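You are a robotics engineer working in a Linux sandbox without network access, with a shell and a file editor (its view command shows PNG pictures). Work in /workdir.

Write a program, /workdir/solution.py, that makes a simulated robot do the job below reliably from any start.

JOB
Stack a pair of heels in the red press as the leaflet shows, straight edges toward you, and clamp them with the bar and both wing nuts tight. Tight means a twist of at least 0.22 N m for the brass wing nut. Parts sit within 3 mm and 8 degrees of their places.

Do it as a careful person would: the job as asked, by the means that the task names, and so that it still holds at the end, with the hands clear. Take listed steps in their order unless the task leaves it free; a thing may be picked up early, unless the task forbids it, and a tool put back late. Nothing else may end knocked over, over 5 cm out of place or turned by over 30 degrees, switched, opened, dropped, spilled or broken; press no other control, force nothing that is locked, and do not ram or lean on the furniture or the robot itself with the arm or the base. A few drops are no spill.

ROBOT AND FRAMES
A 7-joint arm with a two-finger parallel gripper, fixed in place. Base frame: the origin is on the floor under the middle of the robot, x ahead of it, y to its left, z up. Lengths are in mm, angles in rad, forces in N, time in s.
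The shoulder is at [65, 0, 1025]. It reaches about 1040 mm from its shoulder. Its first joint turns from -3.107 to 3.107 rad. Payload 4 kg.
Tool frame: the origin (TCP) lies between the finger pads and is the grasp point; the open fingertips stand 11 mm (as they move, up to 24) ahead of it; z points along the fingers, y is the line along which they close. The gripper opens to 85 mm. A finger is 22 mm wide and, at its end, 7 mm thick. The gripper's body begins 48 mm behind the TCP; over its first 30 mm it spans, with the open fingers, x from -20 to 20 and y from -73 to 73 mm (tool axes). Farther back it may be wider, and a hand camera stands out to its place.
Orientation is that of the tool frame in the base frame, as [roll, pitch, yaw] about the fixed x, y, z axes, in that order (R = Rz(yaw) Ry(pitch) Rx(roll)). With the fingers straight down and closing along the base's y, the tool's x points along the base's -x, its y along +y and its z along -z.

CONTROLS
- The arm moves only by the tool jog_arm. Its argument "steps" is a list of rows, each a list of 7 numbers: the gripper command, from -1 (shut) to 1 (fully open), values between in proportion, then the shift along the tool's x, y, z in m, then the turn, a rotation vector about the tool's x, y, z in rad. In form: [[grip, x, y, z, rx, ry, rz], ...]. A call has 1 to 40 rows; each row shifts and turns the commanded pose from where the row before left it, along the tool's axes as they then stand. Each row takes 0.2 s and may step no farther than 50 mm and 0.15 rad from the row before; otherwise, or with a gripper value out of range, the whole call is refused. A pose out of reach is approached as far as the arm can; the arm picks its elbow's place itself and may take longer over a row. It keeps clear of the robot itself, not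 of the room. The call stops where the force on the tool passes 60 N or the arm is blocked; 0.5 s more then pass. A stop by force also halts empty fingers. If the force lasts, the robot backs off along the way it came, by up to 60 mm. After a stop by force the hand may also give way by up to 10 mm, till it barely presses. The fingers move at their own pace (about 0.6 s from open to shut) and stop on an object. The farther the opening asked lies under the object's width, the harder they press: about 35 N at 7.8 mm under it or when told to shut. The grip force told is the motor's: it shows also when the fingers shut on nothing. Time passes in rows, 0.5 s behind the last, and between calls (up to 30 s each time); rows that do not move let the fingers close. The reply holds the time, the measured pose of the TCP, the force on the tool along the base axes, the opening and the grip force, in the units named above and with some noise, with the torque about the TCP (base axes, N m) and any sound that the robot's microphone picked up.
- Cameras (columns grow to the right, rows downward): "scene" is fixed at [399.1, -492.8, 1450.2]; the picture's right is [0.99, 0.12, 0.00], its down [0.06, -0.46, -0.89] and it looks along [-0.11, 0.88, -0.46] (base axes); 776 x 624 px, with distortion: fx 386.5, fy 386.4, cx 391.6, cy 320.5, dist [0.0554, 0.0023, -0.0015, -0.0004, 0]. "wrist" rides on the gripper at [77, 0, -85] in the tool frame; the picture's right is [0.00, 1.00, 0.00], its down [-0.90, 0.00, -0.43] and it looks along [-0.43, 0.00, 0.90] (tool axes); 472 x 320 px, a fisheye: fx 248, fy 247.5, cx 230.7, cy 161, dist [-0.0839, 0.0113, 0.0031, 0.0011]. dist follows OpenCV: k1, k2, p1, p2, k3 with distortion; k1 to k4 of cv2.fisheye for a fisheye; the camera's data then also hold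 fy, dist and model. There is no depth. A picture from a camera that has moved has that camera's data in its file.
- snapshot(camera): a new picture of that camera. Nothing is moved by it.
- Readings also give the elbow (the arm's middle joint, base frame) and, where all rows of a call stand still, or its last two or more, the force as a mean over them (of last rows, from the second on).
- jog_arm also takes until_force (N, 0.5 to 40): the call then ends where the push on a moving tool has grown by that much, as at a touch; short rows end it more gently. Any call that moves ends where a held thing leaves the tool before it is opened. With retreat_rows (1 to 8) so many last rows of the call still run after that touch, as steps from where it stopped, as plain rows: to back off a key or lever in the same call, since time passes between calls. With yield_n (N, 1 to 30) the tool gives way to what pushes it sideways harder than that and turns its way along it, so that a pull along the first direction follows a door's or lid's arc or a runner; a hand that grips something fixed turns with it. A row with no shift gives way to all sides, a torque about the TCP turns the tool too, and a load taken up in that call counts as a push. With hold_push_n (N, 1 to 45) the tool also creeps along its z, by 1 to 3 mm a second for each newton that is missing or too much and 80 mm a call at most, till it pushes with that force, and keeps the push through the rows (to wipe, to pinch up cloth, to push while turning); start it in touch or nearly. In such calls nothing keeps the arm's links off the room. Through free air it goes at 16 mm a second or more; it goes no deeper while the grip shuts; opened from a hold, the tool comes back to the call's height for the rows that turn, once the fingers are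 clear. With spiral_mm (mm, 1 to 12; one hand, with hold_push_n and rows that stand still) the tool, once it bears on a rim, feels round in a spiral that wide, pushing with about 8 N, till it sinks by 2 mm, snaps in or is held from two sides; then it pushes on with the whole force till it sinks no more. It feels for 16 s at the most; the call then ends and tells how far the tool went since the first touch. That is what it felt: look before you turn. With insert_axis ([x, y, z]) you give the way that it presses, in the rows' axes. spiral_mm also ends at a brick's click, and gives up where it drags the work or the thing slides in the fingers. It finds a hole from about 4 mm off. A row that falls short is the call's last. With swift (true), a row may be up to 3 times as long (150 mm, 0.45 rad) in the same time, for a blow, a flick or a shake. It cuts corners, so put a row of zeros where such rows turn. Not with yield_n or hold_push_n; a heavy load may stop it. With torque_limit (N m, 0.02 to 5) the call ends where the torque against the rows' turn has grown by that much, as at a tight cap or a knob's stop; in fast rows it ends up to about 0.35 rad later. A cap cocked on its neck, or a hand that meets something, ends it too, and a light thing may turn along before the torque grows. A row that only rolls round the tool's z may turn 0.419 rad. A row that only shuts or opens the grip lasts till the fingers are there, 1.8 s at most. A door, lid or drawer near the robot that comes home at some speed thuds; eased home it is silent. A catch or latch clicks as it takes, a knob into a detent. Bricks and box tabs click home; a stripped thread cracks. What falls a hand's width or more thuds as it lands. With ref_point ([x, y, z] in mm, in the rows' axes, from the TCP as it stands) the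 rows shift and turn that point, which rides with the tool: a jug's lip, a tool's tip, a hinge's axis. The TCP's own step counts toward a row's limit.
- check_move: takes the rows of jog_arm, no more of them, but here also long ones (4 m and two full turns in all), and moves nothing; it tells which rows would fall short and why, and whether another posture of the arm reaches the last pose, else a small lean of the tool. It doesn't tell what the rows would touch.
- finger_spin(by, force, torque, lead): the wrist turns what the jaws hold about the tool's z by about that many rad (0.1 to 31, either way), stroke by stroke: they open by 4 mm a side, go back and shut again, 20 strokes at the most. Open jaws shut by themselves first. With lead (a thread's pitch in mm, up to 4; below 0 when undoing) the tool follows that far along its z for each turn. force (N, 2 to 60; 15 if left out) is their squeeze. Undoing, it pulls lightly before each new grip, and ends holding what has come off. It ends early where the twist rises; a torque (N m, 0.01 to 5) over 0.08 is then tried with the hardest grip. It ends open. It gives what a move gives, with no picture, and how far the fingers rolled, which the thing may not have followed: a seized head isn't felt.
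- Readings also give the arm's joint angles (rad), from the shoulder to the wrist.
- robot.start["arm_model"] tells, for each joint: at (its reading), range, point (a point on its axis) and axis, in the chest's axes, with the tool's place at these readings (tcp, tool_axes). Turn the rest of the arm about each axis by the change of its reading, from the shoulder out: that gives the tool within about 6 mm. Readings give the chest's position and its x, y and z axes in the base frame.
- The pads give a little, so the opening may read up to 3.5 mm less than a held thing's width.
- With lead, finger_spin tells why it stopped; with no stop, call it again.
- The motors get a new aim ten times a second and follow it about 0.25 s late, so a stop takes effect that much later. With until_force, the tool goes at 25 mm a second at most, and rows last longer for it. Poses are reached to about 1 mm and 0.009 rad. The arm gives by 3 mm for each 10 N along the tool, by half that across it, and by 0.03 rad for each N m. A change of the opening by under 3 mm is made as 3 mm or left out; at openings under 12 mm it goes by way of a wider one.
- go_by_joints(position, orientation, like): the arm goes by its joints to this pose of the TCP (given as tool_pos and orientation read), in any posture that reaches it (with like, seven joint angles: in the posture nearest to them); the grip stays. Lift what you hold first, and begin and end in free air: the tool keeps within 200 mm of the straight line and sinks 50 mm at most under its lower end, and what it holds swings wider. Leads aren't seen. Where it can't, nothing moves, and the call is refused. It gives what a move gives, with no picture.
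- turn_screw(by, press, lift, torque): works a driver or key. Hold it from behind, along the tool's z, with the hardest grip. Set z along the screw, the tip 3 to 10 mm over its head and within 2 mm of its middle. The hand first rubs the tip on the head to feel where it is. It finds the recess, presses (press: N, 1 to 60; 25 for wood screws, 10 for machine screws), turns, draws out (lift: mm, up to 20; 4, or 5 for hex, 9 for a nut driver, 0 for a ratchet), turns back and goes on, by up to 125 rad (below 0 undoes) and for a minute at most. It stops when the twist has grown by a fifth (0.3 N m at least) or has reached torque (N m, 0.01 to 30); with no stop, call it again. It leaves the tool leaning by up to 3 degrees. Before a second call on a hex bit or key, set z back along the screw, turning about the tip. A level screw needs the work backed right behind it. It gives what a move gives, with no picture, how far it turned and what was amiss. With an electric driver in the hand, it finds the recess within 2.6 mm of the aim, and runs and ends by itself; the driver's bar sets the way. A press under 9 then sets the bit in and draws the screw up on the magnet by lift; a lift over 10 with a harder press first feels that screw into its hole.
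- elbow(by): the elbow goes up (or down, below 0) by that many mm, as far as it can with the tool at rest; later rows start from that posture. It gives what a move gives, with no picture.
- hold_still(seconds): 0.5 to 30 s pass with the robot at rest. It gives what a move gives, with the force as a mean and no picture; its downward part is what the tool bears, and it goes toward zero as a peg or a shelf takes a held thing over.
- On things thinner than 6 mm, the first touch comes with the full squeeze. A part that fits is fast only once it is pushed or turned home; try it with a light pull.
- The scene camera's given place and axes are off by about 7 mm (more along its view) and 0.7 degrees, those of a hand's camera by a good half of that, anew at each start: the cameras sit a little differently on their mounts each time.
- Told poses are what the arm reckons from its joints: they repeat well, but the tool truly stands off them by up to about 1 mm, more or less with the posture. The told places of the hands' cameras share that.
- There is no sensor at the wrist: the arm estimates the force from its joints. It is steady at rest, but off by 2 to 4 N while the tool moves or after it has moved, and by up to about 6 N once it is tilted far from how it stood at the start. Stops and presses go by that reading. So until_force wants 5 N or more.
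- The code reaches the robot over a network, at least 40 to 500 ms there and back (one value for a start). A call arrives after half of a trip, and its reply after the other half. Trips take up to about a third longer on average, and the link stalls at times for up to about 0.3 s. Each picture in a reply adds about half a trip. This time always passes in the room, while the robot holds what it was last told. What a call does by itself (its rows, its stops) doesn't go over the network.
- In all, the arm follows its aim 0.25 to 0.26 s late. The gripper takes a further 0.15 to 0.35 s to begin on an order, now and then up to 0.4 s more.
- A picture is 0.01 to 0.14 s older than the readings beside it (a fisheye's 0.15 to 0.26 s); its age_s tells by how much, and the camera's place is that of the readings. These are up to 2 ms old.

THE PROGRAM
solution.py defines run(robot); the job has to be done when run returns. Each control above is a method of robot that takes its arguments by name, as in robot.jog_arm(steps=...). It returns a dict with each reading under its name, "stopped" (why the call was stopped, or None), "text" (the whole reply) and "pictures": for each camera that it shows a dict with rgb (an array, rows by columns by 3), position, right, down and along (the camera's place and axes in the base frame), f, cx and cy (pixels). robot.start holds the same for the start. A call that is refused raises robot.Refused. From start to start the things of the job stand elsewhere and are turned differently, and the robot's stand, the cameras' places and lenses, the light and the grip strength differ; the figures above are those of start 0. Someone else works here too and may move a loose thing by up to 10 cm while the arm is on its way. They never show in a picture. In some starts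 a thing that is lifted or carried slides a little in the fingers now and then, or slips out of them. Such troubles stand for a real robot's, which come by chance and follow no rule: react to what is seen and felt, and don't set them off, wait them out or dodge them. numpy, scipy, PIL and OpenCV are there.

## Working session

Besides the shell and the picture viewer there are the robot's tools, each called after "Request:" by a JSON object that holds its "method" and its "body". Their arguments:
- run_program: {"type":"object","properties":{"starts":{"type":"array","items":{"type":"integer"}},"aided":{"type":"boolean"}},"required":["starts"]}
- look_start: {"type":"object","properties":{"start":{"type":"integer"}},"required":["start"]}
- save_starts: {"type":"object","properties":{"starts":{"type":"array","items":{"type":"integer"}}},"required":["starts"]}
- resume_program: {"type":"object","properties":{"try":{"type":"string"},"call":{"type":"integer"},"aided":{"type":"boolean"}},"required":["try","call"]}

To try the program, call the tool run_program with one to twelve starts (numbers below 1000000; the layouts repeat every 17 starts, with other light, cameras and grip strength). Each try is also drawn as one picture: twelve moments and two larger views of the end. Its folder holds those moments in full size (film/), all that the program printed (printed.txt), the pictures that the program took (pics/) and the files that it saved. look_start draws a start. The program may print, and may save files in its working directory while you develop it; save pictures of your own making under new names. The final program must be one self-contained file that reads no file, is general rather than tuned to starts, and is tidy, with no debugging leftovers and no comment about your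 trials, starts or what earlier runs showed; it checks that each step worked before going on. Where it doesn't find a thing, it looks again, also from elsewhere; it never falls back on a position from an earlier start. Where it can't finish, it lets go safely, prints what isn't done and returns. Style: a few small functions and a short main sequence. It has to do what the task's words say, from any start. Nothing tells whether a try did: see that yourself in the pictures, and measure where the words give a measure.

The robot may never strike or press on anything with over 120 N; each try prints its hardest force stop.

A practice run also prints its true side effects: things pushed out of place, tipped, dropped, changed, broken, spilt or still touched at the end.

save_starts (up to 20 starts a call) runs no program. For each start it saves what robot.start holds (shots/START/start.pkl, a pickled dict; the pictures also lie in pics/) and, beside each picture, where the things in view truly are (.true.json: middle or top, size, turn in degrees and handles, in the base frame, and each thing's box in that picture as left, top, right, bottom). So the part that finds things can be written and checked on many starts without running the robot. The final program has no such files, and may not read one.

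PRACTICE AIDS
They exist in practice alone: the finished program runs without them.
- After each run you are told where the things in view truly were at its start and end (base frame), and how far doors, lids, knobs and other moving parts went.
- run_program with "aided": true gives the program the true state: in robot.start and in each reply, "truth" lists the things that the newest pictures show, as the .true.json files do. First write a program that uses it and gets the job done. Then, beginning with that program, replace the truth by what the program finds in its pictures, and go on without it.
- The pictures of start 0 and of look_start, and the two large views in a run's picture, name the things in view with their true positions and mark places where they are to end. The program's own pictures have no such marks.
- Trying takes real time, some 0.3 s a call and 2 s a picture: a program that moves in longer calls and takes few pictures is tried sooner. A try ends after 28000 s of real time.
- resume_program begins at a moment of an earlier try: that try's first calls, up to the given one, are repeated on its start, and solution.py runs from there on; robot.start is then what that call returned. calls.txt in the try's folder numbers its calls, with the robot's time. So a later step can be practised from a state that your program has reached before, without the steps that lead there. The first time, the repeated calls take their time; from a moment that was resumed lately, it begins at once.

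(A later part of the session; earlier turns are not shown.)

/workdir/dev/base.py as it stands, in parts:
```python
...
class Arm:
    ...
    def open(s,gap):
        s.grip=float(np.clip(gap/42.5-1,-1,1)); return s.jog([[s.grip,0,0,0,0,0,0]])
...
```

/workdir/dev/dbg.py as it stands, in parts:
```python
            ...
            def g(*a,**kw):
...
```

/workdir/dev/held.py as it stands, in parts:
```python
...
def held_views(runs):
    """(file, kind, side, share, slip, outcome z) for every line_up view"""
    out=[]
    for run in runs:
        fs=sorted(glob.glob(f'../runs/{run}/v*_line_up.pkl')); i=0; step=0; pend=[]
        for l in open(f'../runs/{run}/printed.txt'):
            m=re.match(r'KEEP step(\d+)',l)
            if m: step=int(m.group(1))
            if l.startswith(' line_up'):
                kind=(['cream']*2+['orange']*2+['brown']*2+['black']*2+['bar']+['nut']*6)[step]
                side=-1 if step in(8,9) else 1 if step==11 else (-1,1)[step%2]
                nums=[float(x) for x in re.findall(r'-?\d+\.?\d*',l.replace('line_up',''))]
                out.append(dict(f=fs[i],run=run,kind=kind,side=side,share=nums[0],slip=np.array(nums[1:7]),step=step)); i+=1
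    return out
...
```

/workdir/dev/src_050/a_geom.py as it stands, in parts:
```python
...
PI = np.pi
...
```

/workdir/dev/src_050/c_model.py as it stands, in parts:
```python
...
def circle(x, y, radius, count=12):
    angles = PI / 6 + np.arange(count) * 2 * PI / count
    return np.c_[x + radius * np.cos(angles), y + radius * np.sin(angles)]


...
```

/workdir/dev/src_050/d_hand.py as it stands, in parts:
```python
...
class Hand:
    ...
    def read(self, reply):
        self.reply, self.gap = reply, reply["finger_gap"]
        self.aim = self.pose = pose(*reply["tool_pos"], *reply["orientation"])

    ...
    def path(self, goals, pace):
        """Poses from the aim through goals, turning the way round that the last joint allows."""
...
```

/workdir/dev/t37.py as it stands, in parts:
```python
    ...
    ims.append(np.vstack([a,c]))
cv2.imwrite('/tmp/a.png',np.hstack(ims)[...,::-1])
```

Request:
{"method": "run_program", "body": {"starts": [113,117,112,119,120,121,122,123,125,126]}}

```text
start 113: the program ran to its end; ended at 1218 s after 700 calls; force stops 0; side effects: none; picture: runs/050_start113/film.png
truly, at the start (base frame, mm): cream heel lift middle [254.0, 713.0, 744.0], turned -106.0 degrees; cream heel lift middle [446.0, 181.0, 744.0], turned 146.0 degrees; orange heel lift middle [516.0, 307.0, 744.0], turned 53.0 degrees; orange heel lift middle [69.0, 602.0, 744.0], turned 3.0 degrees; brown heel lift middle [149.0, 487.0, 744.0], turned 48.0 degrees; brown heel lift middle [554.0, 213.0, 744.0], turned 55.0 degrees; black top piece middle [512.0, 456.0, 744.0], turned 54.0 degrees; black top piece middle [102.0, 757.0, 744.0], turned -36.0 degrees; press bar middle [310.0, 312.0, 746.0], turned 126.0 degrees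; brass wing nut middle [226.0, 612.0, 748.0], turned -172.0 degrees; brass wing nut middle [357.0, 547.0, 748.0], turned -3.0 degrees; red lasting pin middle [-39.0, 736.0, 764.0], turned -45.0 degrees; red lasting pin middle [-62.0, 759.0, 764.0], turned -45.0 degrees; red lasting pin middle [-14.0, 761.0, 764.0], turned -45.0 degrees; red lasting pin middle [-37.0, 783.0, 764.0], turned -45.0 degrees; red lasting pin middle [-84.0, 781.0, 764.0], turned -45.0 degrees
truly, at the end (base frame, mm): cream heel lift middle [392.0, 415.0, 756.0], turned -44.0 degrees; cream heel lift middle [336.0, 470.0, 756.0], turned -45.0 degrees; orange heel lift middle [391.0, 415.0, 764.0], turned -45.0 degrees; orange heel lift middle [337.0, 469.0, 764.0], turned -45.0 degrees; brown heel lift middle [335.0, 469.0, 772.0], turned -45.0 degrees; brown heel lift middle [391.0, 414.0, 772.0], turned -45.0 degrees; black top piece middle [335.0, 468.0, 780.0], turned -45.0 degrees; black top piece middle [390.0, 413.0, 780.0], turned -45.0 degrees; press bar middle [363.0, 440.0, 790.0], turned -45.0 degrees; brass wing nut middle [295.0, 508.0, 806.0], turned -170.0 degrees; brass wing nut middle [431.0, 373.0, 806.0], turned -28.0 degrees; heel leaflet middle [556.0, 634.0, 873.0], turned -45.0 degrees
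stack ('orange', 1): the part slipped out of the fingers
  call 141
 turned 0.0 25.0 0.20/17 0.11/17 0.19/17 0.07/17 0.22/16 0.15/16 0.08/16 0.25/16 0.08/16 0.17/16 0.24/16 0.08/16
missed nut 13.69 [-157.42   39.9    27.32 -168.99    0.     48.44]
 turned 0.0 26.0 0.21/17 0.07/17 0.07/17 0.21/17 0.29/17 0.16/17 0.22/17 0.21/17 0.16/16 0.11/16 0.17/16
 turned 15.01 26.2 0.14/17 0.06/16 0.14/16 0.16/16 0.30/16 0.42/16 0.31/16 0.37/16 0.45/16 0.57/16 0.61/16 0.77/17 0.85/17 0.90/17
 turned 14.17 26.0 0.45/16 0.52/16 0.55/16 0.56/16 0.59/16 0.79/16 0.80/17 0.77/17 0.79/17 0.64/17 0.78/17 0.78/17 1.02/17 0.84/17
Done: both heels are stacked and clamped.

start 117: the program ran to its end; ended at 1351 s after 771 calls; force stops 0; side effects: none; picture: runs/050_start117/film.png
truly, at the start (base frame, mm): cream heel lift middle [324.0, 635.0, 744.0], turned -155.0 degrees; cream heel lift middle [463.0, 201.0, 744.0], turned -143.0 degrees; orange heel lift middle [510.0, 314.0, 744.0], turned -103.0 degrees; orange heel lift middle [231.0, 593.0, 744.0], turned -31.0 degrees; brown heel lift middle [273.0, 717.0, 744.0], turned 96.0 degrees; brown heel lift middle [524.0, 469.0, 744.0], turned -29.0 degrees; black top piece middle [613.0, 369.0, 744.0], turned 174.0 degrees; black top piece middle [361.0, 788.0, 744.0], turned -144.0 degrees; press bar middle [311.0, 351.0, 746.0], turned -28.0 degrees; brass wing nut middle [294.0, 490.0, 748.0], turned 144.0 degrees; brass wing nut middle [567.0, 254.0, 748.0], turned 88.0 degrees
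truly, at the end (base frame, mm): cream heel lift middle [427.0, 451.0, 756.0], turned -44.0 degrees; cream heel lift middle [373.0, 505.0, 756.0], turned -45.0 degrees; orange heel lift middle [372.0, 504.0, 764.0], turned -45.0 degrees; orange heel lift middle [426.0, 449.0, 764.0], turned -45.0 degrees; brown heel lift middle [426.0, 449.0, 772.0], turned -45.0 degrees; brown heel lift middle [371.0, 505.0, 772.0], turned -45.0 degrees; black top piece middle [371.0, 504.0, 780.0], turned -45.0 degrees; black top piece middle [426.0, 449.0, 780.0], turned -45.0 degrees; press bar middle [398.0, 476.0, 790.0], turned -45.0 degrees; brass wing nut middle [466.0, 408.0, 806.0], turned 142.0 degrees; brass wing nut middle [330.0, 544.0, 806.0], turned -162.0 degrees; heel leaflet middle [597.0, 631.0, 873.0], turned -42.0 degrees
start_nut (-1,): the part slipped out of the fingers
  call 344
not there nut
 turned 0.0 37.1 0.19/17 0.21/17 0.14/17 0.10/17 0.07/17 0.10/17 0.18/17 0.04/17 0.14/17 0.06/17 0.16/17
 turned 0.0 36.9 0.10/17 0.09/17 -0.05/17 -0.04/17 0.06/17 0.16/17 0.09/17 -0.01/16 -0.10/16 0.11/16 0.04/16
 turned 12.73 36.9 -0.01/17 0.06/17 0.13/17 0.07/17 0.08/17 0.21/17 0.17/17 0.16/17 0.09/17 0.02/16 0.28/16 0.61/16 0.78/16 0.83/1
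 turned 14.17 36.6 0.49/16 0.51/16 0.58/16 0.54/16 0.51/16 0.55/16 0.62/16 0.69/16 0.82/17 0.88/17 0.76/17 0.64/17 0.91/17 1.01/17
Done: both heels are stacked and clamped.

start 112: the program ran to its end; ended at 1128 s after 615 calls; force stops 0; side effects: none; picture: runs/050_start112/film.png
truly, at the start (base frame, mm): cream heel lift middle [170.0, 597.0, 744.0], turned 97.0 degrees; cream heel lift middle [753.0, 220.0, 744.0], turned 125.0 degrees; orange heel lift middle [572.0, 96.0, 744.0], turned 27.0 degrees; orange heel lift middle [229.0, 423.0, 744.0], turned 137.0 degrees; brown heel lift middle [272.0, 653.0, 744.0], turned 14.0 degrees; brown heel lift middle [680.0, 124.0, 744.0], turned -142.0 degrees; black top piece middle [614.0, 184.0, 744.0], turned -29.0 degrees; black top piece middle [349.0, 467.0, 744.0], turned -153.0 degrees; press bar middle [358.0, 327.0, 746.0], turned -47.0 degrees; brass wing nut middle [607.0, 333.0, 748.0], turned -148.0 degrees; brass wing nut middle [512.0, 432.0, 748.0], turned -8.0 degrees
truly, at the end (base frame, mm): cream heel lift middle [498.0, 308.0, 756.0], turned -45.0 degrees; cream heel lift middle [443.0, 364.0, 756.0], turned -45.0 degrees; orange heel lift middle [498.0, 308.0, 764.0], turned -45.0 degrees; orange heel lift middle [442.0, 363.0, 764.0], turned -45.0 degrees; brown heel lift middle [498.0, 307.0, 772.0], turned -45.0 degrees; brown heel lift middle [442.0, 362.0, 772.0], turned -45.0 degrees; black top piece middle [496.0, 306.0, 780.0], turned -45.0 degrees; black top piece middle [441.0, 362.0, 780.0], turned -46.0 degrees; press bar middle [469.0, 335.0, 790.0], turned -45.0 degrees; brass wing nut middle [537.0, 267.0, 806.0], turned 153.0 degrees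; brass wing nut middle [401.0, 402.0, 806.0], turned -150.0 degrees; heel leaflet middle [645.0, 520.0, 873.0], turned -41.0 degrees
not there orange
 turned 0.0 44.4 0.11/17 -0.07/17 -0.07/17 -0.02/17 0.04/17 0.08/17 0.09/17 0.07/17 -0.08/17 -0.01/17 0.02/17 0.08/17
 turned 0.0 45.4 0.03/17 -0.03/17 0.04/17 -0.05/17 -0.03/17 0.05/17 -0.03/17 0.01/17 -0.09/17 0.01/17 -0.05/17 0.02/17
 turned 14.05 44.6 0.11/17 0.07/17 0.04/17 0.08/17 -0.03/17 -0.02/17 -0.06/17 -0.01/17 0.03/17 0.05/17 -0.05/16 -0.03/16 0.44/16 0
 turned 15.97 44.7 0.19/16 0.30/16 0.30/16 0.33/16 0.32/16 0.27/16 0.32/16 0.41/16 0.44/16 0.57/16 0.80/16 1.00/16 0.90/16 0.99/17
Done: both heels are stacked and clamped.

start 119: the program ran to its end; ended at 1192 s after 707 calls; force stops 0; side effects: none; picture: runs/050_start119/film.png
truly, at the start (base frame, mm): cream heel lift middle [359.0, 610.0, 744.0], turned 32.0 degrees; cream heel lift middle [689.0, 320.0, 744.0], turned -67.0 degrees; orange heel lift middle [581.0, 270.0, 744.0], turned 87.0 degrees; orange heel lift middle [206.0, 557.0, 744.0], turned -143.0 degrees; brown heel lift middle [290.0, 518.0, 744.0], turned 142.0 degrees; brown heel lift middle [491.0, 234.0, 744.0], turned -126.0 degrees; black top piece middle [554.0, 471.0, 744.0], turned 30.0 degrees; black top piece middle [165.0, 683.0, 744.0], turned 61.0 degrees; press bar middle [222.0, 402.0, 746.0], turned 135.0 degrees; brass wing nut middle [218.0, 740.0, 748.0], turned 147.0 degrees; brass wing nut middle [345.0, 302.0, 748.0], turned 51.0 degrees
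truly, at the end (base frame, mm): cream heel lift middle [408.0, 470.0, 756.0], turned -45.0 degrees; cream heel lift middle [463.0, 416.0, 756.0], turned -45.0 degrees; orange heel lift middle [407.0, 470.0, 764.0], turned -45.0 degrees; orange heel lift middle [463.0, 414.0, 764.0], turned -45.0 degrees; brown heel lift middle [407.0, 469.0, 772.0], turned -45.0 degrees; brown heel lift middle [462.0, 413.0, 772.0], turned -45.0 degrees; black top piece middle [406.0, 468.0, 780.0], turned -45.0 degrees; black top piece middle [462.0, 413.0, 780.0], turned -45.0 degrees; press bar middle [433.0, 441.0, 790.0], turned 135.0 degrees; brass wing nut middle [501.0, 373.0, 806.0], turned 148.0 degrees; brass wing nut middle [365.0, 508.0, 806.0], turned -160.0 degrees; heel leaflet middle [644.0, 628.0, 873.0], turned -46.0 degrees
stack ('orange', -1): the part slipped out of the fingers
  call 115
missed nut 21.32 [ -60.91 -135.3    26.84  180.      0.     90.84]
 turned 0.0 36.4 0.05/17 0.21/17 0.05/17 0.08/17 0.16/17 0.14/17 0.18/17 0.11/17 0.09/17 0.06/17 -0.03/17 0.19/17
 turned 0.0 36.8 0.27/17 0.11/17 0.06/17 0.17/17 -0.05/17 0.20/17 0.11/17 0.09/17 0.03/17 -0.04/16 0.12/16
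 turned 14.05 36.7 -0.01/17 0.02/17 0.06/17 0.19/17 0.16/17 0.30/17 0.27/17 0.07/16 0.18/16 0.36/16 0.47/16 0.53/16 0.57/16 0.71/1
 turned 13.93 37.0 0.54/16 0.56/16 0.46/16 0.46/16 0.59/17 0.57/17 0.73/17 0.76/17 0.83/17 0.95/17 0.93/17 0.96/17 0.86/17 0.97/17
Done: both heels are stacked and clamped.

start 120: the program ran to its end; ended at 1393 s after 654 calls; force stops 0; side effects: none; picture: runs/050_start120/film.png
truly, at the start (base frame, mm): cream heel lift middle [280.0, 457.0, 744.0], turned 15.0 degrees; cream heel lift middle [501.0, 158.0, 744.0], turned -153.0 degrees; orange heel lift middle [359.0, 328.0, 744.0], turned 46.0 degrees; orange heel lift middle [193.0, 548.0, 744.0], turned 84.0 degrees; brown heel lift middle [185.0, 397.0, 744.0], turned -105.0 degrees; brown heel lift middle [733.0, 232.0, 744.0], turned 29.0 degrees; black top piece middle [641.0, 289.0, 744.0], turned 154.0 degrees; black top piece middle [538.0, 415.0, 744.0], turned -8.0 degrees; press bar middle [299.0, 262.0, 746.0], turned -48.0 degrees; brass wing nut middle [368.0, 534.0, 748.0], turned -127.0 degrees; brass wing nut middle [540.0, 261.0, 748.0], turned 142.0 degrees
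truly, at the end (base frame, mm): cream heel lift middle [408.0, 400.0, 756.0], turned -45.0 degrees; cream heel lift middle [463.0, 344.0, 756.0], turned -45.0 degrees; orange heel lift middle [407.0, 398.0, 764.0], turned -45.0 degrees; orange heel lift middle [463.0, 344.0, 764.0], turned -45.0 degrees; brown heel lift middle [407.0, 398.0, 772.0], turned -45.0 degrees; brown heel lift middle [462.0, 343.0, 772.0], turned -45.0 degrees; black top piece middle [461.0, 343.0, 780.0], turned -45.0 degrees; black top piece middle [405.0, 398.0, 780.0], turned -45.0 degrees; press bar middle [433.0, 370.0, 790.0], turned 135.0 degrees; brass wing nut middle [365.0, 438.0, 806.0], turned 42.0 degrees; brass wing nut middle [501.0, 302.0, 806.0], turned -26.0 degrees; heel leaflet middle [628.0, 566.0, 873.0], turned -46.0 degrees
start_nut (-1,): the part slipped out of the fingers
  call 303
 turned 0.0 29.3 -0.03/17 -0.13/17 -0.02/17 -0.03/17 -0.07/17 -0.05/17 0.00/17 -0.04/17 -0.13/17 0.01/17 -0.10/16 -0.01/16
not there nut
not there nut
 turned 0.0 29.3 -0.11/17 0.03/17 -0.07/17 -0.08/17 -0.03/16 0.03/16 -0.11/16 -0.07/16 0.02/16 -0.05/16 -0.15/16 -0.12/16
 turned 14.29 28.7 -0.08/17 0.09/17 -0.17/17 -0.14/17 0.01/17 -0.06/17 0.02/17 -0.09/17 0.04/17 -0.01/17 0.05/17 -0.10/17 -0.09/16
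 turned 16.57 28.9 0.35/16 0.18/16 0.30/16 0.33/16 0.29/16 0.33/16 0.45/17 0.47/17 0.45/17 0.53/17 0.72/17 0.59/17 0.87/17 0.93/18
Done: both heels are stacked and clamped.

start 121: the program ran to its end; ended at 1262 s after 674 calls; force stops 0; side effects: none; picture: runs/050_start121/film.png
truly, at the start (base frame, mm): cream heel lift middle [374.0, 636.0, 744.0], turned 67.0 degrees; cream heel lift middle [420.0, 204.0, 744.0], turned -8.0 degrees; orange heel lift middle [640.0, 388.0, 744.0], turned -90.0 degrees; orange heel lift middle [214.0, 627.0, 744.0], turned 142.0 degrees; brown heel lift middle [279.0, 683.0, 744.0], turned -48.0 degrees; brown heel lift middle [509.0, 282.0, 744.0], turned 117.0 degrees; black top piece middle [567.0, 446.0, 744.0], turned -11.0 degrees; black top piece middle [106.0, 730.0, 744.0], turned 124.0 degrees; press bar middle [186.0, 514.0, 746.0], turned -43.0 degrees; brass wing nut middle [459.0, 398.0, 748.0], turned -62.0 degrees; brass wing nut middle [361.0, 337.0, 748.0], turned -80.0 degrees
truly, at the end (base frame, mm): cream heel lift middle [392.0, 486.0, 756.0], turned -45.0 degrees; cream heel lift middle [337.0, 541.0, 756.0], turned -45.0 degrees; orange heel lift middle [391.0, 486.0, 764.0], turned -45.0 degrees; orange heel lift middle [336.0, 541.0, 764.0], turned -46.0 degrees; brown heel lift middle [391.0, 485.0, 772.0], turned -45.0 degrees; brown heel lift middle [336.0, 540.0, 772.0], turned -45.0 degrees; black top piece middle [335.0, 539.0, 780.0], turned -45.0 degrees; black top piece middle [390.0, 484.0, 780.0], turned -45.0 degrees; press bar middle [362.0, 512.0, 790.0], turned -45.0 degrees; brass wing nut middle [431.0, 443.0, 806.0], turned -44.0 degrees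; brass wing nut middle [295.0, 579.0, 806.0], turned 1.0 degrees; heel leaflet middle [535.0, 706.0, 873.0], turned -42.0 degrees
not workable nut [ 128.18 -115.34    8.49   90.     11.5   -30.96]
 turned 0.0 24.5 0.02/17 -0.11/17 0.03/17 -0.07/17 -0.10/17 -0.15/16 -0.02/16 -0.10/16 -0.15/16 -0.05/16 -0.18/16 -0.11/16
not workable nut [176.97  16.8    8.48  90.    21.98 -25.69]
not workable nut [  -3.05 -135.3    -0.      0.      0.     83.85]
 turned 0.0 24.3 -0.17/17 -0.24/17 -0.06/17 -0.19/17 -0.21/17 -0.21/17 -0.14/17 -0.21/16 -0.20/16 -0.15/16 -0.12/16
 turned 14.29 24.7 -0.14/17 -0.23/17 -0.16/17 -0.09/17 -0.18/17 -0.28/16 -0.01/16 0.20/16 0.47/17 0.52/17 0.62/17 0.70/17 0.72/18 
 turned 13.93 24.9 0.41/17 0.47/17 0.40/17 0.41/17 0.43/17 0.47/17 0.51/17 0.60/17 0.58/17 0.48/17 0.52/17 0.79/18 0.95/18 0.84/18
Done: both heels are stacked and clamped.

start 122: the program ran to its end; ended at 1063 s after 586 calls; force stops 0; side effects: none; picture: runs/050_start122/film.png
truly, at the start (base frame, mm): cream heel lift middle [216.0, 422.0, 744.0], turned 83.0 degrees; cream heel lift middle [547.0, 67.0, 744.0], turned -151.0 degrees; orange heel lift middle [668.0, 231.0, 744.0], turned -127.0 degrees; orange heel lift middle [306.0, 607.0, 744.0], turned -37.0 degrees; brown heel lift middle [140.0, 366.0, 744.0], turned 117.0 degrees; brown heel lift middle [505.0, 188.0, 744.0], turned -130.0 degrees; black top piece middle [574.0, 294.0, 744.0], turned -82.0 degrees; black top piece middle [152.0, 503.0, 744.0], turned -95.0 degrees; press bar middle [333.0, 240.0, 746.0], turned 157.0 degrees; brass wing nut middle [282.0, 492.0, 748.0], turned 149.0 degrees; brass wing nut middle [601.0, 145.0, 748.0], turned 36.0 degrees; red lasting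 pin middle [-4.0, 630.0, 764.0], turned -45.0 degrees; red lasting pin middle [21.0, 655.0, 764.0], turned -45.0 degrees; red lasting pin middle [-26.0, 653.0, 764.0], turned -45.0 degrees; red lasting pin middle [-2.0, 677.0, 764.0], turned -45.0 degrees; red lasting pin middle [-49.0, 675.0, 764.0], turned -45.0 degrees
truly, at the end (base frame, mm): cream heel lift middle [427.0, 308.0, 756.0], turned -45.0 degrees; cream heel lift middle [372.0, 364.0, 756.0], turned -45.0 degrees; orange heel lift middle [372.0, 364.0, 764.0], turned -45.0 degrees; orange heel lift middle [427.0, 308.0, 764.0], turned -45.0 degrees; brown heel lift middle [427.0, 308.0, 772.0], turned -45.0 degrees; brown heel lift middle [371.0, 363.0, 772.0], turned -45.0 degrees; black top piece middle [371.0, 362.0, 780.0], turned -45.0 degrees; black top piece middle [426.0, 307.0, 780.0], turned -44.0 degrees; press bar middle [398.0, 335.0, 790.0], turned 135.0 degrees; brass wing nut middle [330.0, 402.0, 806.0], turned 24.0 degrees; brass wing nut middle [466.0, 267.0, 806.0], turned -41.0 degrees; heel leaflet middle [592.0, 528.0, 873.0], turned -45.0 degrees
not workable nut [-182.41  -65.41   -0.      0.      0.     90.09]
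 turned 0.0 37.4 0.02/17 0.10/17 -0.13/17 0.07/17 0.09/17 -0.06/17 0.08/17 -0.08/17 -0.02/17 0.15/17 -0.06/17 -0.11/17
 turned 0.0 38.1 -0.08/17 0.00/17 -0.15/17 0.00/17 -0.01/17 -0.03/17 0.00/17 -0.15/17 -0.14/17 -0.13/17 -0.16/17 0.00/17
 turned 13.33 37.2 -0.06/17 -0.12/17 -0.13/17 0.06/17 0.12/17 -0.04/17 0.04/17 0.00/17 -0.01/17 -0.15/16 -0.01/16 0.48/16 0.89/17 
 turned 16.09 37.7 0.14/16 0.14/16 0.34/16 0.37/16 0.41/16 0.67/16 0.56/16 0.68/16 0.57/16 0.69/16 0.65/16 0.57/16 0.70/16 0.41/16
Done: both heels are stacked and clamped.

start 123: the program ran to its end; ended at 1106 s after 635 calls; force stops 0; side effects: none; picture: runs/050_start123/film.png
truly, at the start (base frame, mm): cream heel lift middle [380.0, 525.0, 744.0], turned 105.0 degrees; cream heel lift middle [523.0, 77.0, 744.0], turned 95.0 degrees; orange heel lift middle [445.0, 144.0, 744.0], turned -84.0 degrees; orange heel lift middle [330.0, 643.0, 744.0], turned 55.0 degrees; brown heel lift middle [184.0, 367.0, 744.0], turned -63.0 degrees; brown heel lift middle [686.0, 228.0, 744.0], turned -160.0 degrees; black top piece middle [546.0, 219.0, 744.0], turned -115.0 degrees; black top piece middle [228.0, 442.0, 744.0], turned 24.0 degrees; press bar middle [292.0, 230.0, 746.0], turned -48.0 degrees; brass wing nut middle [620.0, 187.0, 748.0], turned -95.0 degrees; brass wing nut middle [373.0, 271.0, 748.0], turned -39.0 degrees; red lasting pin middle [-4.0, 630.0, 764.0], turned -45.0 degrees; red lasting pin middle [21.0, 655.0, 764.0], turned -45.0 degrees
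truly, at the end (base frame, mm): cream heel lift middle [372.0, 364.0, 756.0], turned -45.0 degrees; cream heel lift middle [427.0, 309.0, 756.0], turned -45.0 degrees; orange heel lift middle [372.0, 364.0, 764.0], turned -45.0 degrees; orange heel lift middle [427.0, 308.0, 764.0], turned -45.0 degrees; brown heel lift middle [371.0, 363.0, 772.0], turned -45.0 degrees; brown heel lift middle [427.0, 308.0, 772.0], turned -45.0 degrees; black top piece middle [371.0, 362.0, 780.0], turned -45.0 degrees; black top piece middle [425.0, 307.0, 780.0], turned -45.0 degrees; press bar middle [398.0, 334.0, 790.0], turned 135.0 degrees; brass wing nut middle [466.0, 267.0, 806.0], turned 141.0 degrees; brass wing nut middle [330.0, 402.0, 806.0], turned -163.0 degrees; heel leaflet middle [626.0, 507.0, 873.0], turned -45.0 degrees
 turned 0.0 34.9 0.11/17 0.00/17 -0.03/17 0.07/17 0.03/17 -0.04/17 -0.03/17 0.03/17 0.07/17 0.03/17 0.11/17 0.14/17
 turned 0.0 34.3 0.10/17 0.01/17 0.13/17 0.09/17 0.12/17 0.17/17 0.08/17 0.15/16 0.13/16 -0.01/16 0.05/16
 turned 14.53 34.9 0.03/17 0.03/17 0.05/17 0.09/17 0.23/17 0.20/17 0.12/17 -0.03/16 0.30/16 0.68/16 0.62/16 0.72/17 0.73/17 0.91/1
 turned 14.77 34.8 0.34/16 0.67/16 0.51/16 0.57/16 0.65/16 0.67/16 0.57/16 0.80/16 0.66/16 0.90/16 0.96/17 0.80/17 0.86/17 0.92/17
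Done: both heels are stacked and clamped.

start 125: the program ran to its end; ended at 1047 s after 598 calls; force stops 0; side effects: none; picture: runs/050_start125/film.png
truly, at the start (base frame, mm): cream heel lift middle [305.0, 466.0, 744.0], turned -79.0 degrees; cream heel lift middle [542.0, 152.0, 744.0], turned -67.0 degrees; orange heel lift middle [463.0, 89.0, 744.0], turned -97.0 degrees; orange heel lift middle [193.0, 587.0, 744.0], turned -7.0 degrees; brown heel lift middle [222.0, 416.0, 744.0], turned 50.0 degrees; brown heel lift middle [686.0, 144.0, 744.0], turned -26.0 degrees; black top piece middle [626.0, 273.0, 744.0], turned -134.0 degrees; black top piece middle [354.0, 594.0, 744.0], turned 86.0 degrees; press bar middle [348.0, 214.0, 746.0], turned -66.0 degrees; brass wing nut middle [476.0, 421.0, 748.0], turned 83.0 degrees; brass wing nut middle [532.0, 337.0, 748.0], turned 134.0 degrees; heel leaflet middle [627.0, 493.0, 873.0], turned -45.0 degrees
truly, at the end (base frame, mm): cream heel lift middle [463.0, 273.0, 756.0], turned -45.0 degrees; cream heel lift middle [408.0, 328.0, 756.0], turned -46.0 degrees; orange heel lift middle [407.0, 328.0, 764.0], turned -45.0 degrees; orange heel lift middle [462.0, 273.0, 764.0], turned -45.0 degrees; brown heel lift middle [462.0, 273.0, 772.0], turned -45.0 degrees; brown heel lift middle [407.0, 327.0, 772.0], turned -46.0 degrees; black top piece middle [406.0, 327.0, 780.0], turned -46.0 degrees; black top piece middle [461.0, 271.0, 780.0], turned -45.0 degrees; press bar middle [433.0, 299.0, 790.0], turned 135.0 degrees; brass wing nut middle [501.0, 231.0, 806.0], turned -45.0 degrees; brass wing nut middle [366.0, 367.0, 806.0], turned 24.0 degrees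; heel leaflet middle [627.0, 493.0, 873.0], turned -45.0 degrees
 turned 0.0 24.1 -0.11/17 0.02/17 -0.10/17 -0.12/17 -0.05/17 -0.01/16 0.01/16 -0.14/16 -0.05/16 0.03/16 -0.12/16 0.03/16
 turned 0.0 24.4 -0.04/17 0.13/17 -0.06/17 -0.06/17 0.02/17 0.02/17 0.15/16 -0.08/16 -0.13/16 -0.03/16 -0.07/16
 turned 14.17 24.1 -0.17/17 -0.05/17 0.05/17 0.07/17 -0.01/17 -0.05/17 -0.11/17 0.06/17 0.14/16 -0.06/16 0.29/16 0.78/17 0.58/18 0
 turned 14.41 23.7 0.61/17 0.40/17 0.39/17 0.55/17 0.62/17 0.63/17 0.55/17 0.60/18 0.65/18 0.88/18 0.96/18 0.91/18 0.91/18 1.01/19
Done: both heels are stacked and clamped.

start 126: the program ran to its end; ended at 1129 s after 650 calls; force stops 0; side effects: none; picture: runs/050_start126/film.png
truly, at the start (base frame, mm): cream heel lift middle [332.0, 704.0, 744.0], turned 66.0 degrees; cream heel lift middle [485.0, 154.0, 744.0], turned 65.0 degrees; orange heel lift middle [414.0, 232.0, 744.0], turned 31.0 degrees; orange heel lift middle [288.0, 594.0, 744.0], turned -28.0 degrees; brown heel lift middle [184.0, 697.0, 744.0], turned -39.0 degrees; brown heel lift middle [529.0, 336.0, 744.0], turned 122.0 degrees; black top piece middle [571.0, 242.0, 744.0], turned -164.0 degrees; black top piece middle [495.0, 524.0, 744.0], turned 176.0 degrees; press bar middle [273.0, 406.0, 746.0], turned -27.0 degrees; brass wing nut middle [389.0, 645.0, 748.0], turned 118.0 degrees; brass wing nut middle [539.0, 437.0, 748.0], turned -35.0 degrees
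truly, at the end (base frame, mm): cream heel lift middle [428.0, 450.0, 756.0], turned -44.0 degrees; cream heel lift middle [372.0, 506.0, 756.0], turned -45.0 degrees; orange heel lift middle [427.0, 449.0, 764.0], turned -45.0 degrees; orange heel lift middle [372.0, 505.0, 764.0], turned -45.0 degrees; brown heel lift middle [427.0, 449.0, 772.0], turned -45.0 degrees; brown heel lift middle [371.0, 505.0, 772.0], turned -45.0 degrees; black top piece middle [426.0, 448.0, 780.0], turned -45.0 degrees; black top piece middle [370.0, 504.0, 780.0], turned -45.0 degrees; press bar middle [398.0, 476.0, 790.0], turned -45.0 degrees; brass wing nut middle [466.0, 408.0, 807.0], turned 57.0 degrees; brass wing nut middle [330.0, 544.0, 806.0], turned -82.0 degrees; heel leaflet middle [592.0, 669.0, 873.0], turned -45.0 degrees
 turned 0.0 28.2 0.10/17 0.17/17 0.18/17 0.09/17 0.15/16 0.13/16 0.23/16 0.28/16 0.26/16 0.07/16 0.00/16 0.08/16
 turned 0.0 28.3 0.28/17 0.18/17 0.14/17 0.03/16 0.12/16 0.13/16 0.02/16 0.10/16 0.13/16 0.08/16 0.13/16 0.03/16
 turned 12.61 27.8 0.50/16 0.44/16 0.52/16 0.43/16 0.51/17 0.57/17 0.95/17 0.78/17 0.69/17 0.79/17 0.55/17 0.91/17 1.01/17 0.90/18
 turned 18.13 27.4 0.22/17 0.09/16 0.22/16 0.50/16 1.02/18 1.06/20
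Done: both heels are stacked and clamped.
```

```bash
cd /workdir/runs && tail -22 050_start126/notes.txt | cut -c1-230; echo; tail -14 050_start125/notes.txt | cut -c1-230; tail -32 050_start126/log.txt | cut -c1-200 | head -24; cat /tmp/mc0.txt /tmp/mc28.txt /tmp/mc2.txt | cut -c1-200
```

```text
stand [  -0. -135.] 3.14 0.01 [50, 50, 50, 50, 50, 50, 50, 50, 50, 50] [ 0.24  0.33  3.21 22.28 -1.75 98.12] 812.2
near nut 0.91 [-0.26  0.43 -0.03  0.    0.    0.63]
took nut level -0.9 gap 16.8 17.0 at [  -3. -135.   -0.    0.    0.   94.] 834.1
 load 0.76 0.87 [ 0.02 -0.24 -0.23] [-0.67 -0.22 -1.19 -0.18  0.66 -0.72]
 line_up off [-0.64  0.36 22.26 -0.23  0.08 -0.29] lag [ 0.6  -1.16]
 load 0.83 0.86 [-0.15 -0.03 -0.35] [-0.44 -0.01 -0.79 -0.22  0.03 -0.7 ]
 line_up off [ 0.12  0.11 14.31  0.34  0.02  0.11] lag [ 0.49 -0.93]
touch [-0.17  0.34  6.31  0.22  0.02  0.11] [1.0, 0.845, 0.401, 1.335, -0.346, 1.023, -1.307]
wound [ -0.07   0.52   5.81   0.34   0.2  -73.8 ] [-2.4, 0.4, 11.3] None
pulled 0.1 [-0.1, 0.7, 2.8] stopped in row 11: the force on the tool changed b
KEEP step12 483 856.9
nut 1 0.9 [ 95.77   0.23  50.54  -0.    -0.   105.47] 873.2
 turned 0.0 28.3 0.28/17 0.18/17 0.14/17 0.03/16 0.12/16 0.13/16 0.02/16 0.10/16 0.13/16 0.08/16 0.13/16 0.03/16
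nut 1 0.88 [ 95.8    0.23  43.67   0.    -0.   106.24] 1001.5
KEEP step13 553 1001.5
nut -1 0.87 [-95.88   0.23  43.81   0.    -0.   107.21] 1015.8
 turned 12.61 27.8 0.50/16 0.44/16 0.52/16 0.43/16 0.51/17 0.57/17 0.95/17 0.78/17 0.69/17 0.79/17 0.55/17 0.91/17 1.01/17 0.90/18 0.81/18 1.18/18
nut -1 0.8 [-95.93   0.15  42.72   0.    -0.   143.23] 1085.8
KEEP step14 627 1085.8
nut 1 0.84 [ 95.82   0.22  43.77   0.    -0.   106.4 ] 1102.0
 turned 18.13 27.4 0.22/17 0.09/16 0.22/16 0.50/16 1.02/18 1.06/20
nut 1 0.87 [ 95.81   0.2   43.85  -0.     0.   102.13] 1121.3

wound [  0.13  -0.6    6.46   0.17  -0.39 -94.04] [-3.9, -3.0, 10.0] None
pulled 0.0 [-1.0, -1.8, -0.7] stopped in row 11: the force on the tool changed b
KEEP step12 414 752.1
nut 1 0.88 [95.84 -0.11 50.13 -0.   -0.   87.12] 768.4
 turned 0.0 24.4 -0.04/17 0.13/17 -0.06/17 -0.06/17 0.02/17 0.02/17 0.15/16 -0.08/16 -0.13/16 -0.03/16 -0.07/16
nut 1 0.91 [95.88  0.02 43.8  -0.    0.   31.81] 887.4
KEEP step13 479 887.4
nut -1 0.88 [-95.9    0.1   43.85   0.    -0.   120.13] 902.8
 turned 14.17 24.1 -0.17/17 -0.05/17 0.05/17 0.07/17 -0.01/17 -0.05/17 -0.11/17 0.06/17 0.14/16 -0.06/16 0.29/16 0.78/17 0.58/18 0.78/18 0.65/19 1.11/20
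nut -1 0.87 [-95.92  -0.03  43.13  -0.    -0.    69.03] 959.2
KEEP step14 536 959.2
nut 1 0.92 [95.88  0.01 44.02 -0.    0.   32.09] 975.1
 turned 14.41 23.7 0.61/17 0.40/17 0.39/17 0.55/17 0.62/17 0.63/17 0.55/17 0.60/18 0.65/18 0.88/18 0.96/18 0.91/18 0.91/18 1.01/19 0.94/19 1.36/23
nut 1 0.9 [95.91 -0.07 43.24  0.    0.    0.49] 1036.3
616 1073.7 wind<turn_nut jog n1 d[-0.0, 0.0, 0.0] {} [330.3, 543.4, 824.7] F[1.9, 3.5, 4.2] T[0.43, -0.07, 0.79] g17.2/27.8  []
617 1074.5 wind<turn_nut jog n1 d[0.0, 0.0, 0.0] {} [330.3, 543.4, 824.6] F[4.4, 5.5, 1.4] T[0.03, 0.05, 0.55] g17.2/28.2  []
618 1075.3 wind<turn_nut jog n1 d[0.0, 0.0, 0.0] {} [330.4, 543.3, 824.5] F[3.1, 4.0, 1.0] T[0.23, 0.0, 0.91] g17.2/27.3  []
619 1076.1 wind<turn_nut jog n1 d[0.0, 0.0, 0.0] {} [330.4, 543.2, 824.5] F[2.2, 3.9, -0.4] T[0.48, 0.05, 1.01] g17.2/27.7  []
620 1076.9 wind<turn_nut jog n1 d[0.0, 0.0, 0.0] {} [330.4, 543.2, 824.5] F[2.4, 3.5, 1.4] T[0.36, -0.19, 0.9] g17.5/27.5  []
621 1077.7 wind<turn_nut jog n1 d[0.0, 0.0, 0.0] {} [330.5, 543.2, 824.5] F[3.4, 4.4, 1.1] T[-0.19, -0.16, 0.81] g17.5/28.3  []
622 1078.5 wind<turn_nut jog n1 d[0.0, 0.0, 0.0] {} [330.4, 543.3, 824.4] F[3.5, 4.6, 0.9] T[-0.12, -0.19, 1.18] g18.2/27.8  []
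623 1080.2 grip<turn_nut jog n1 d[0.0, 0.0, 0.0] {} [330.5, 543.1, 824.4] F[-0.3, 0.1, 0.2] T[0.02, 0.05, 0.11] g47.9/0.0  ['mean force: [0.2, 0.47, 0.32]']
624 1081.2 complete<go jog n2 d[0.0, -0.0, -40.0] {} [329.1, 541.6, 864.9] F[1.3, 1.5, 1.3] T[-0.17, 0.34, -0.07] g47.9/0.1  []
625 1084.8 complete<go jog n15 d[-0.1, -0.1, 5.1] {} [328.9, 541.2, 859.2] F[1.9, 0.8, 1.1] T[0.07, 0.36, 0.16] g60.1/0.2  []
626 1085.8 look<_lk jog n2 d[-0.0, 0.0, 0.0] {} [328.8, 541.3, 859.6] F[2.1, 1.0, 1.1] T[0.05, 0.38, 0.16] g60.1/0.1  ['mean force: [1.91, 0.85, 1.06]']
628 1090.8 complete<go jog n19 d[-104.0, 88.1, -121.7] {} [335.3, 398.2, 972.4] F[-1.7, 0.5, -0.2] T[-0.09, -0.08, 0.02] g60.1/0.1  []
629 1094.4 withdraw<insist go_ n1 d[0, 0, 0] {} [336.1, 399.3, 972.7] F[1.1, 0.1, 2.4] T[0.01, 0.27, 0.1] g60.1/0.0  []
630 1095.2 unwind<withdraw jog n1 d[-0.5, 0.3, 0.1] {} [335.2, 398.4, 972.5] F[0.6, -0.2, 1.3] T[0.07, 0.2, 0.17] g60.1/0.1  []
631 1101.0 complete<go jog n26 d[86.5, -97.0, 113.2] {} [465.8, 405.4, 859.1] F[-2.3, -0.1, 3.0] T[0.06, -0.25, 0.2] g60.1/0.0  []
632 1102.0 look<_lk jog n2 d[0.0, 0.0, 0.0] {} [465.7, 405.3, 859.6] F[-2.4, 0.1, 3.0] T[0.04, -0.26, 0.19] g60.1/0.1  ['mean force: [-2.53, 0.1, 3.03]']
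634 1106.0 complete<go jog n14 d[-0.4, -0.3, 5.5] {} [466.0, 405.6, 852.8] F[-0.3, 2.7, 3.5] T[-0.32, 0.08, 0.13] g47.9/0.0  []
635 1108.0 feel<grip_nut jog n7 d[-0.0, -0.0, 30.0] {'until_force': 12} [465.5, 405.7, 823.1] F[0.0, -0.8, 2.2] T[0.01, -0.05, 0.12] g47.9/0.1  []
636 1109.4 grip<grip_nut jog n1 d[0.0, 0.0, 0.0] {} [465.2, 406.0, 823.4] F[-0.2, 0.6, 2.0] T[-0.04, 0.05, 0.03] g16.8/27.2  ['mean force: [-0.1, -0.28, 2.3]']
637 1110.2 wind<turn_nut jog n1 d[0.0, 0.0, 0.0] {} [465.1, 406.0, 823.4] F[1.1, -1.1, 2.5] T[0.2, 0.25, 0.22] g16.8/27.6  []
638 1111.0 wind<turn_nut jog n1 d[-0.0, 0.0, 0.0] {} [465.0, 406.0, 823.3] F[-1.7, 0.1, 2.7] T[0.36, 0.19, 0.09] g16.5/28.2  []
639 1111.9 wind<turn_nut jog n1 d[0.0, -0.0, 0.0] {} [464.9, 406.4, 823.4] F[0.1, 1.1, 4.5] T[0.21, 0.52, 0.22] g15.8/27.9  []
640 1112.7 wind<turn_nut jog n1 d[0.0, -0.0, 0.0] {} [465.2, 406.6, 823.4] F[-0.5, -0.3, 6.2] T[0.31, 0.33, 0.5] g15.8/27.5  []
641 1113.5 wind<turn_nut jog n1 d[0.0, -0.0, 0.0] {} [465.4, 406.7, 823.3] F[-1.9, -0.3, 5.0] T[0.0, 0.22, 1.02] g17.5/28.1  []
[0, 1, 2, 3, 4, 5, 6, 7, 8, 9, 10, 11, 12, 13, 14, 15, 16]
14 049_start116/state_step0 nudge nut 1 [([-70.0, -71.0, 153.0], 451)]
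Counter({'sec': 268.3417947292328, 'shift': 53, 'ok': 16, 'nudge': 1})
037_start1 nudge 1 144 31 -122 room 1.5 1.2
037_start5 nudge 3 -61 69 -33 room 1.1 1.9
037_start14 nudge 4 105 -66 45 room 1.9 1.0
037_start14 nudge 4 73 -65 31 room 3.8 1.4
037_start14 nudge 4 103 62 154 room 2.5 0.9
817.9285807609558
direct 43
nudge 5
shift w17 lean 0 1
shift w17 lean 0.3 3
shift w21 lean -0.3 1
shift w21 lean 0 72
shift w21 lean 0.3 5
shift w38 lean -0.3 1
shift w38 lean 0 20
shift w38 lean 0.3 8
shift w38 lean 1.0 1
```

```bash
cd /workdir/dev && cat > t39.py <<'EOF'
from lib import *
import re
runs=[r for r in sorted(glob.glob('../runs/0[45][0489]_start*')) if os.path.exists(r+'/state_step14.pkl')]
tiles=[]
for run in runs[-30:]:
    notes=open(run+'/notes.txt').read().split('KEEP step13')[1]
    c13=int(notes.split()[0]); c14=int(notes.split('KEEP step14')[1].split()[0])
    nz=[[float(x) for x in re.findall(r'-?\d+\.?\d*',l.split('[')[1].split(']')[0])] for l in notes.split('\n') if l.startswith('nut ')]
    seq=[[],[]]
    for l in open(run+'/log.txt'):
        n=int(l.split()[0])
        if n>c13 and 'wind<turn_nut jog n1 ' in l:
            seq[n>c14].append((float(re.search(r'T\[(.*?)\]',l).group(1).split(',')[2]),float(re.search(r' g([\d.]+)/',l).group(1))))
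    im=np.full((170,300,3),255,np.uint8)
    px=lambda z,t:(int((44.3-z)*150),int(140-t*100))
    for z in (44,43.5,43,42.5): cv2.line(im,px(z,-.3),px(z,1.4),(220,220,220))
    for t in (0,.5,1): cv2.line(im,px(44.3,t),px(42,t),(220,220,220))
    for k,col in ((0,(255,0,0)),(1,(0,0,255))):
        z0=nz[0][2] if k==0 else nz[-2][2]
        pts=[px(z0-(i+1)*0.12*1.25/2/PI,t) for i,(t,g) in enumerate(seq[k])]
        cv2.polylines(im,[np.array(pts)],False,col,1,cv2.LINE_AA)
        z1=nz[1][2] if k==0 else nz[-1][2]; cv2.circle(im,px(z1,-0.2),3,col,-1)
    cv2.putText(im,run[8:],(2,12),0,0.4,(0,0,0)); cv2.rectangle(im,(0,0),(299,169),(0,0,0)); tiles.append(im)
while len(tiles)%5: tiles.append(np.full((170,300,3),255,np.uint8))
cv2.imwrite('/tmp/a.png',np.vstack([np.hstack(tiles[i:i+5]) for i in range(0,len(tiles),5)])[...,::-1])
EOF
python3 t39.py
```

```text
(no output)
```

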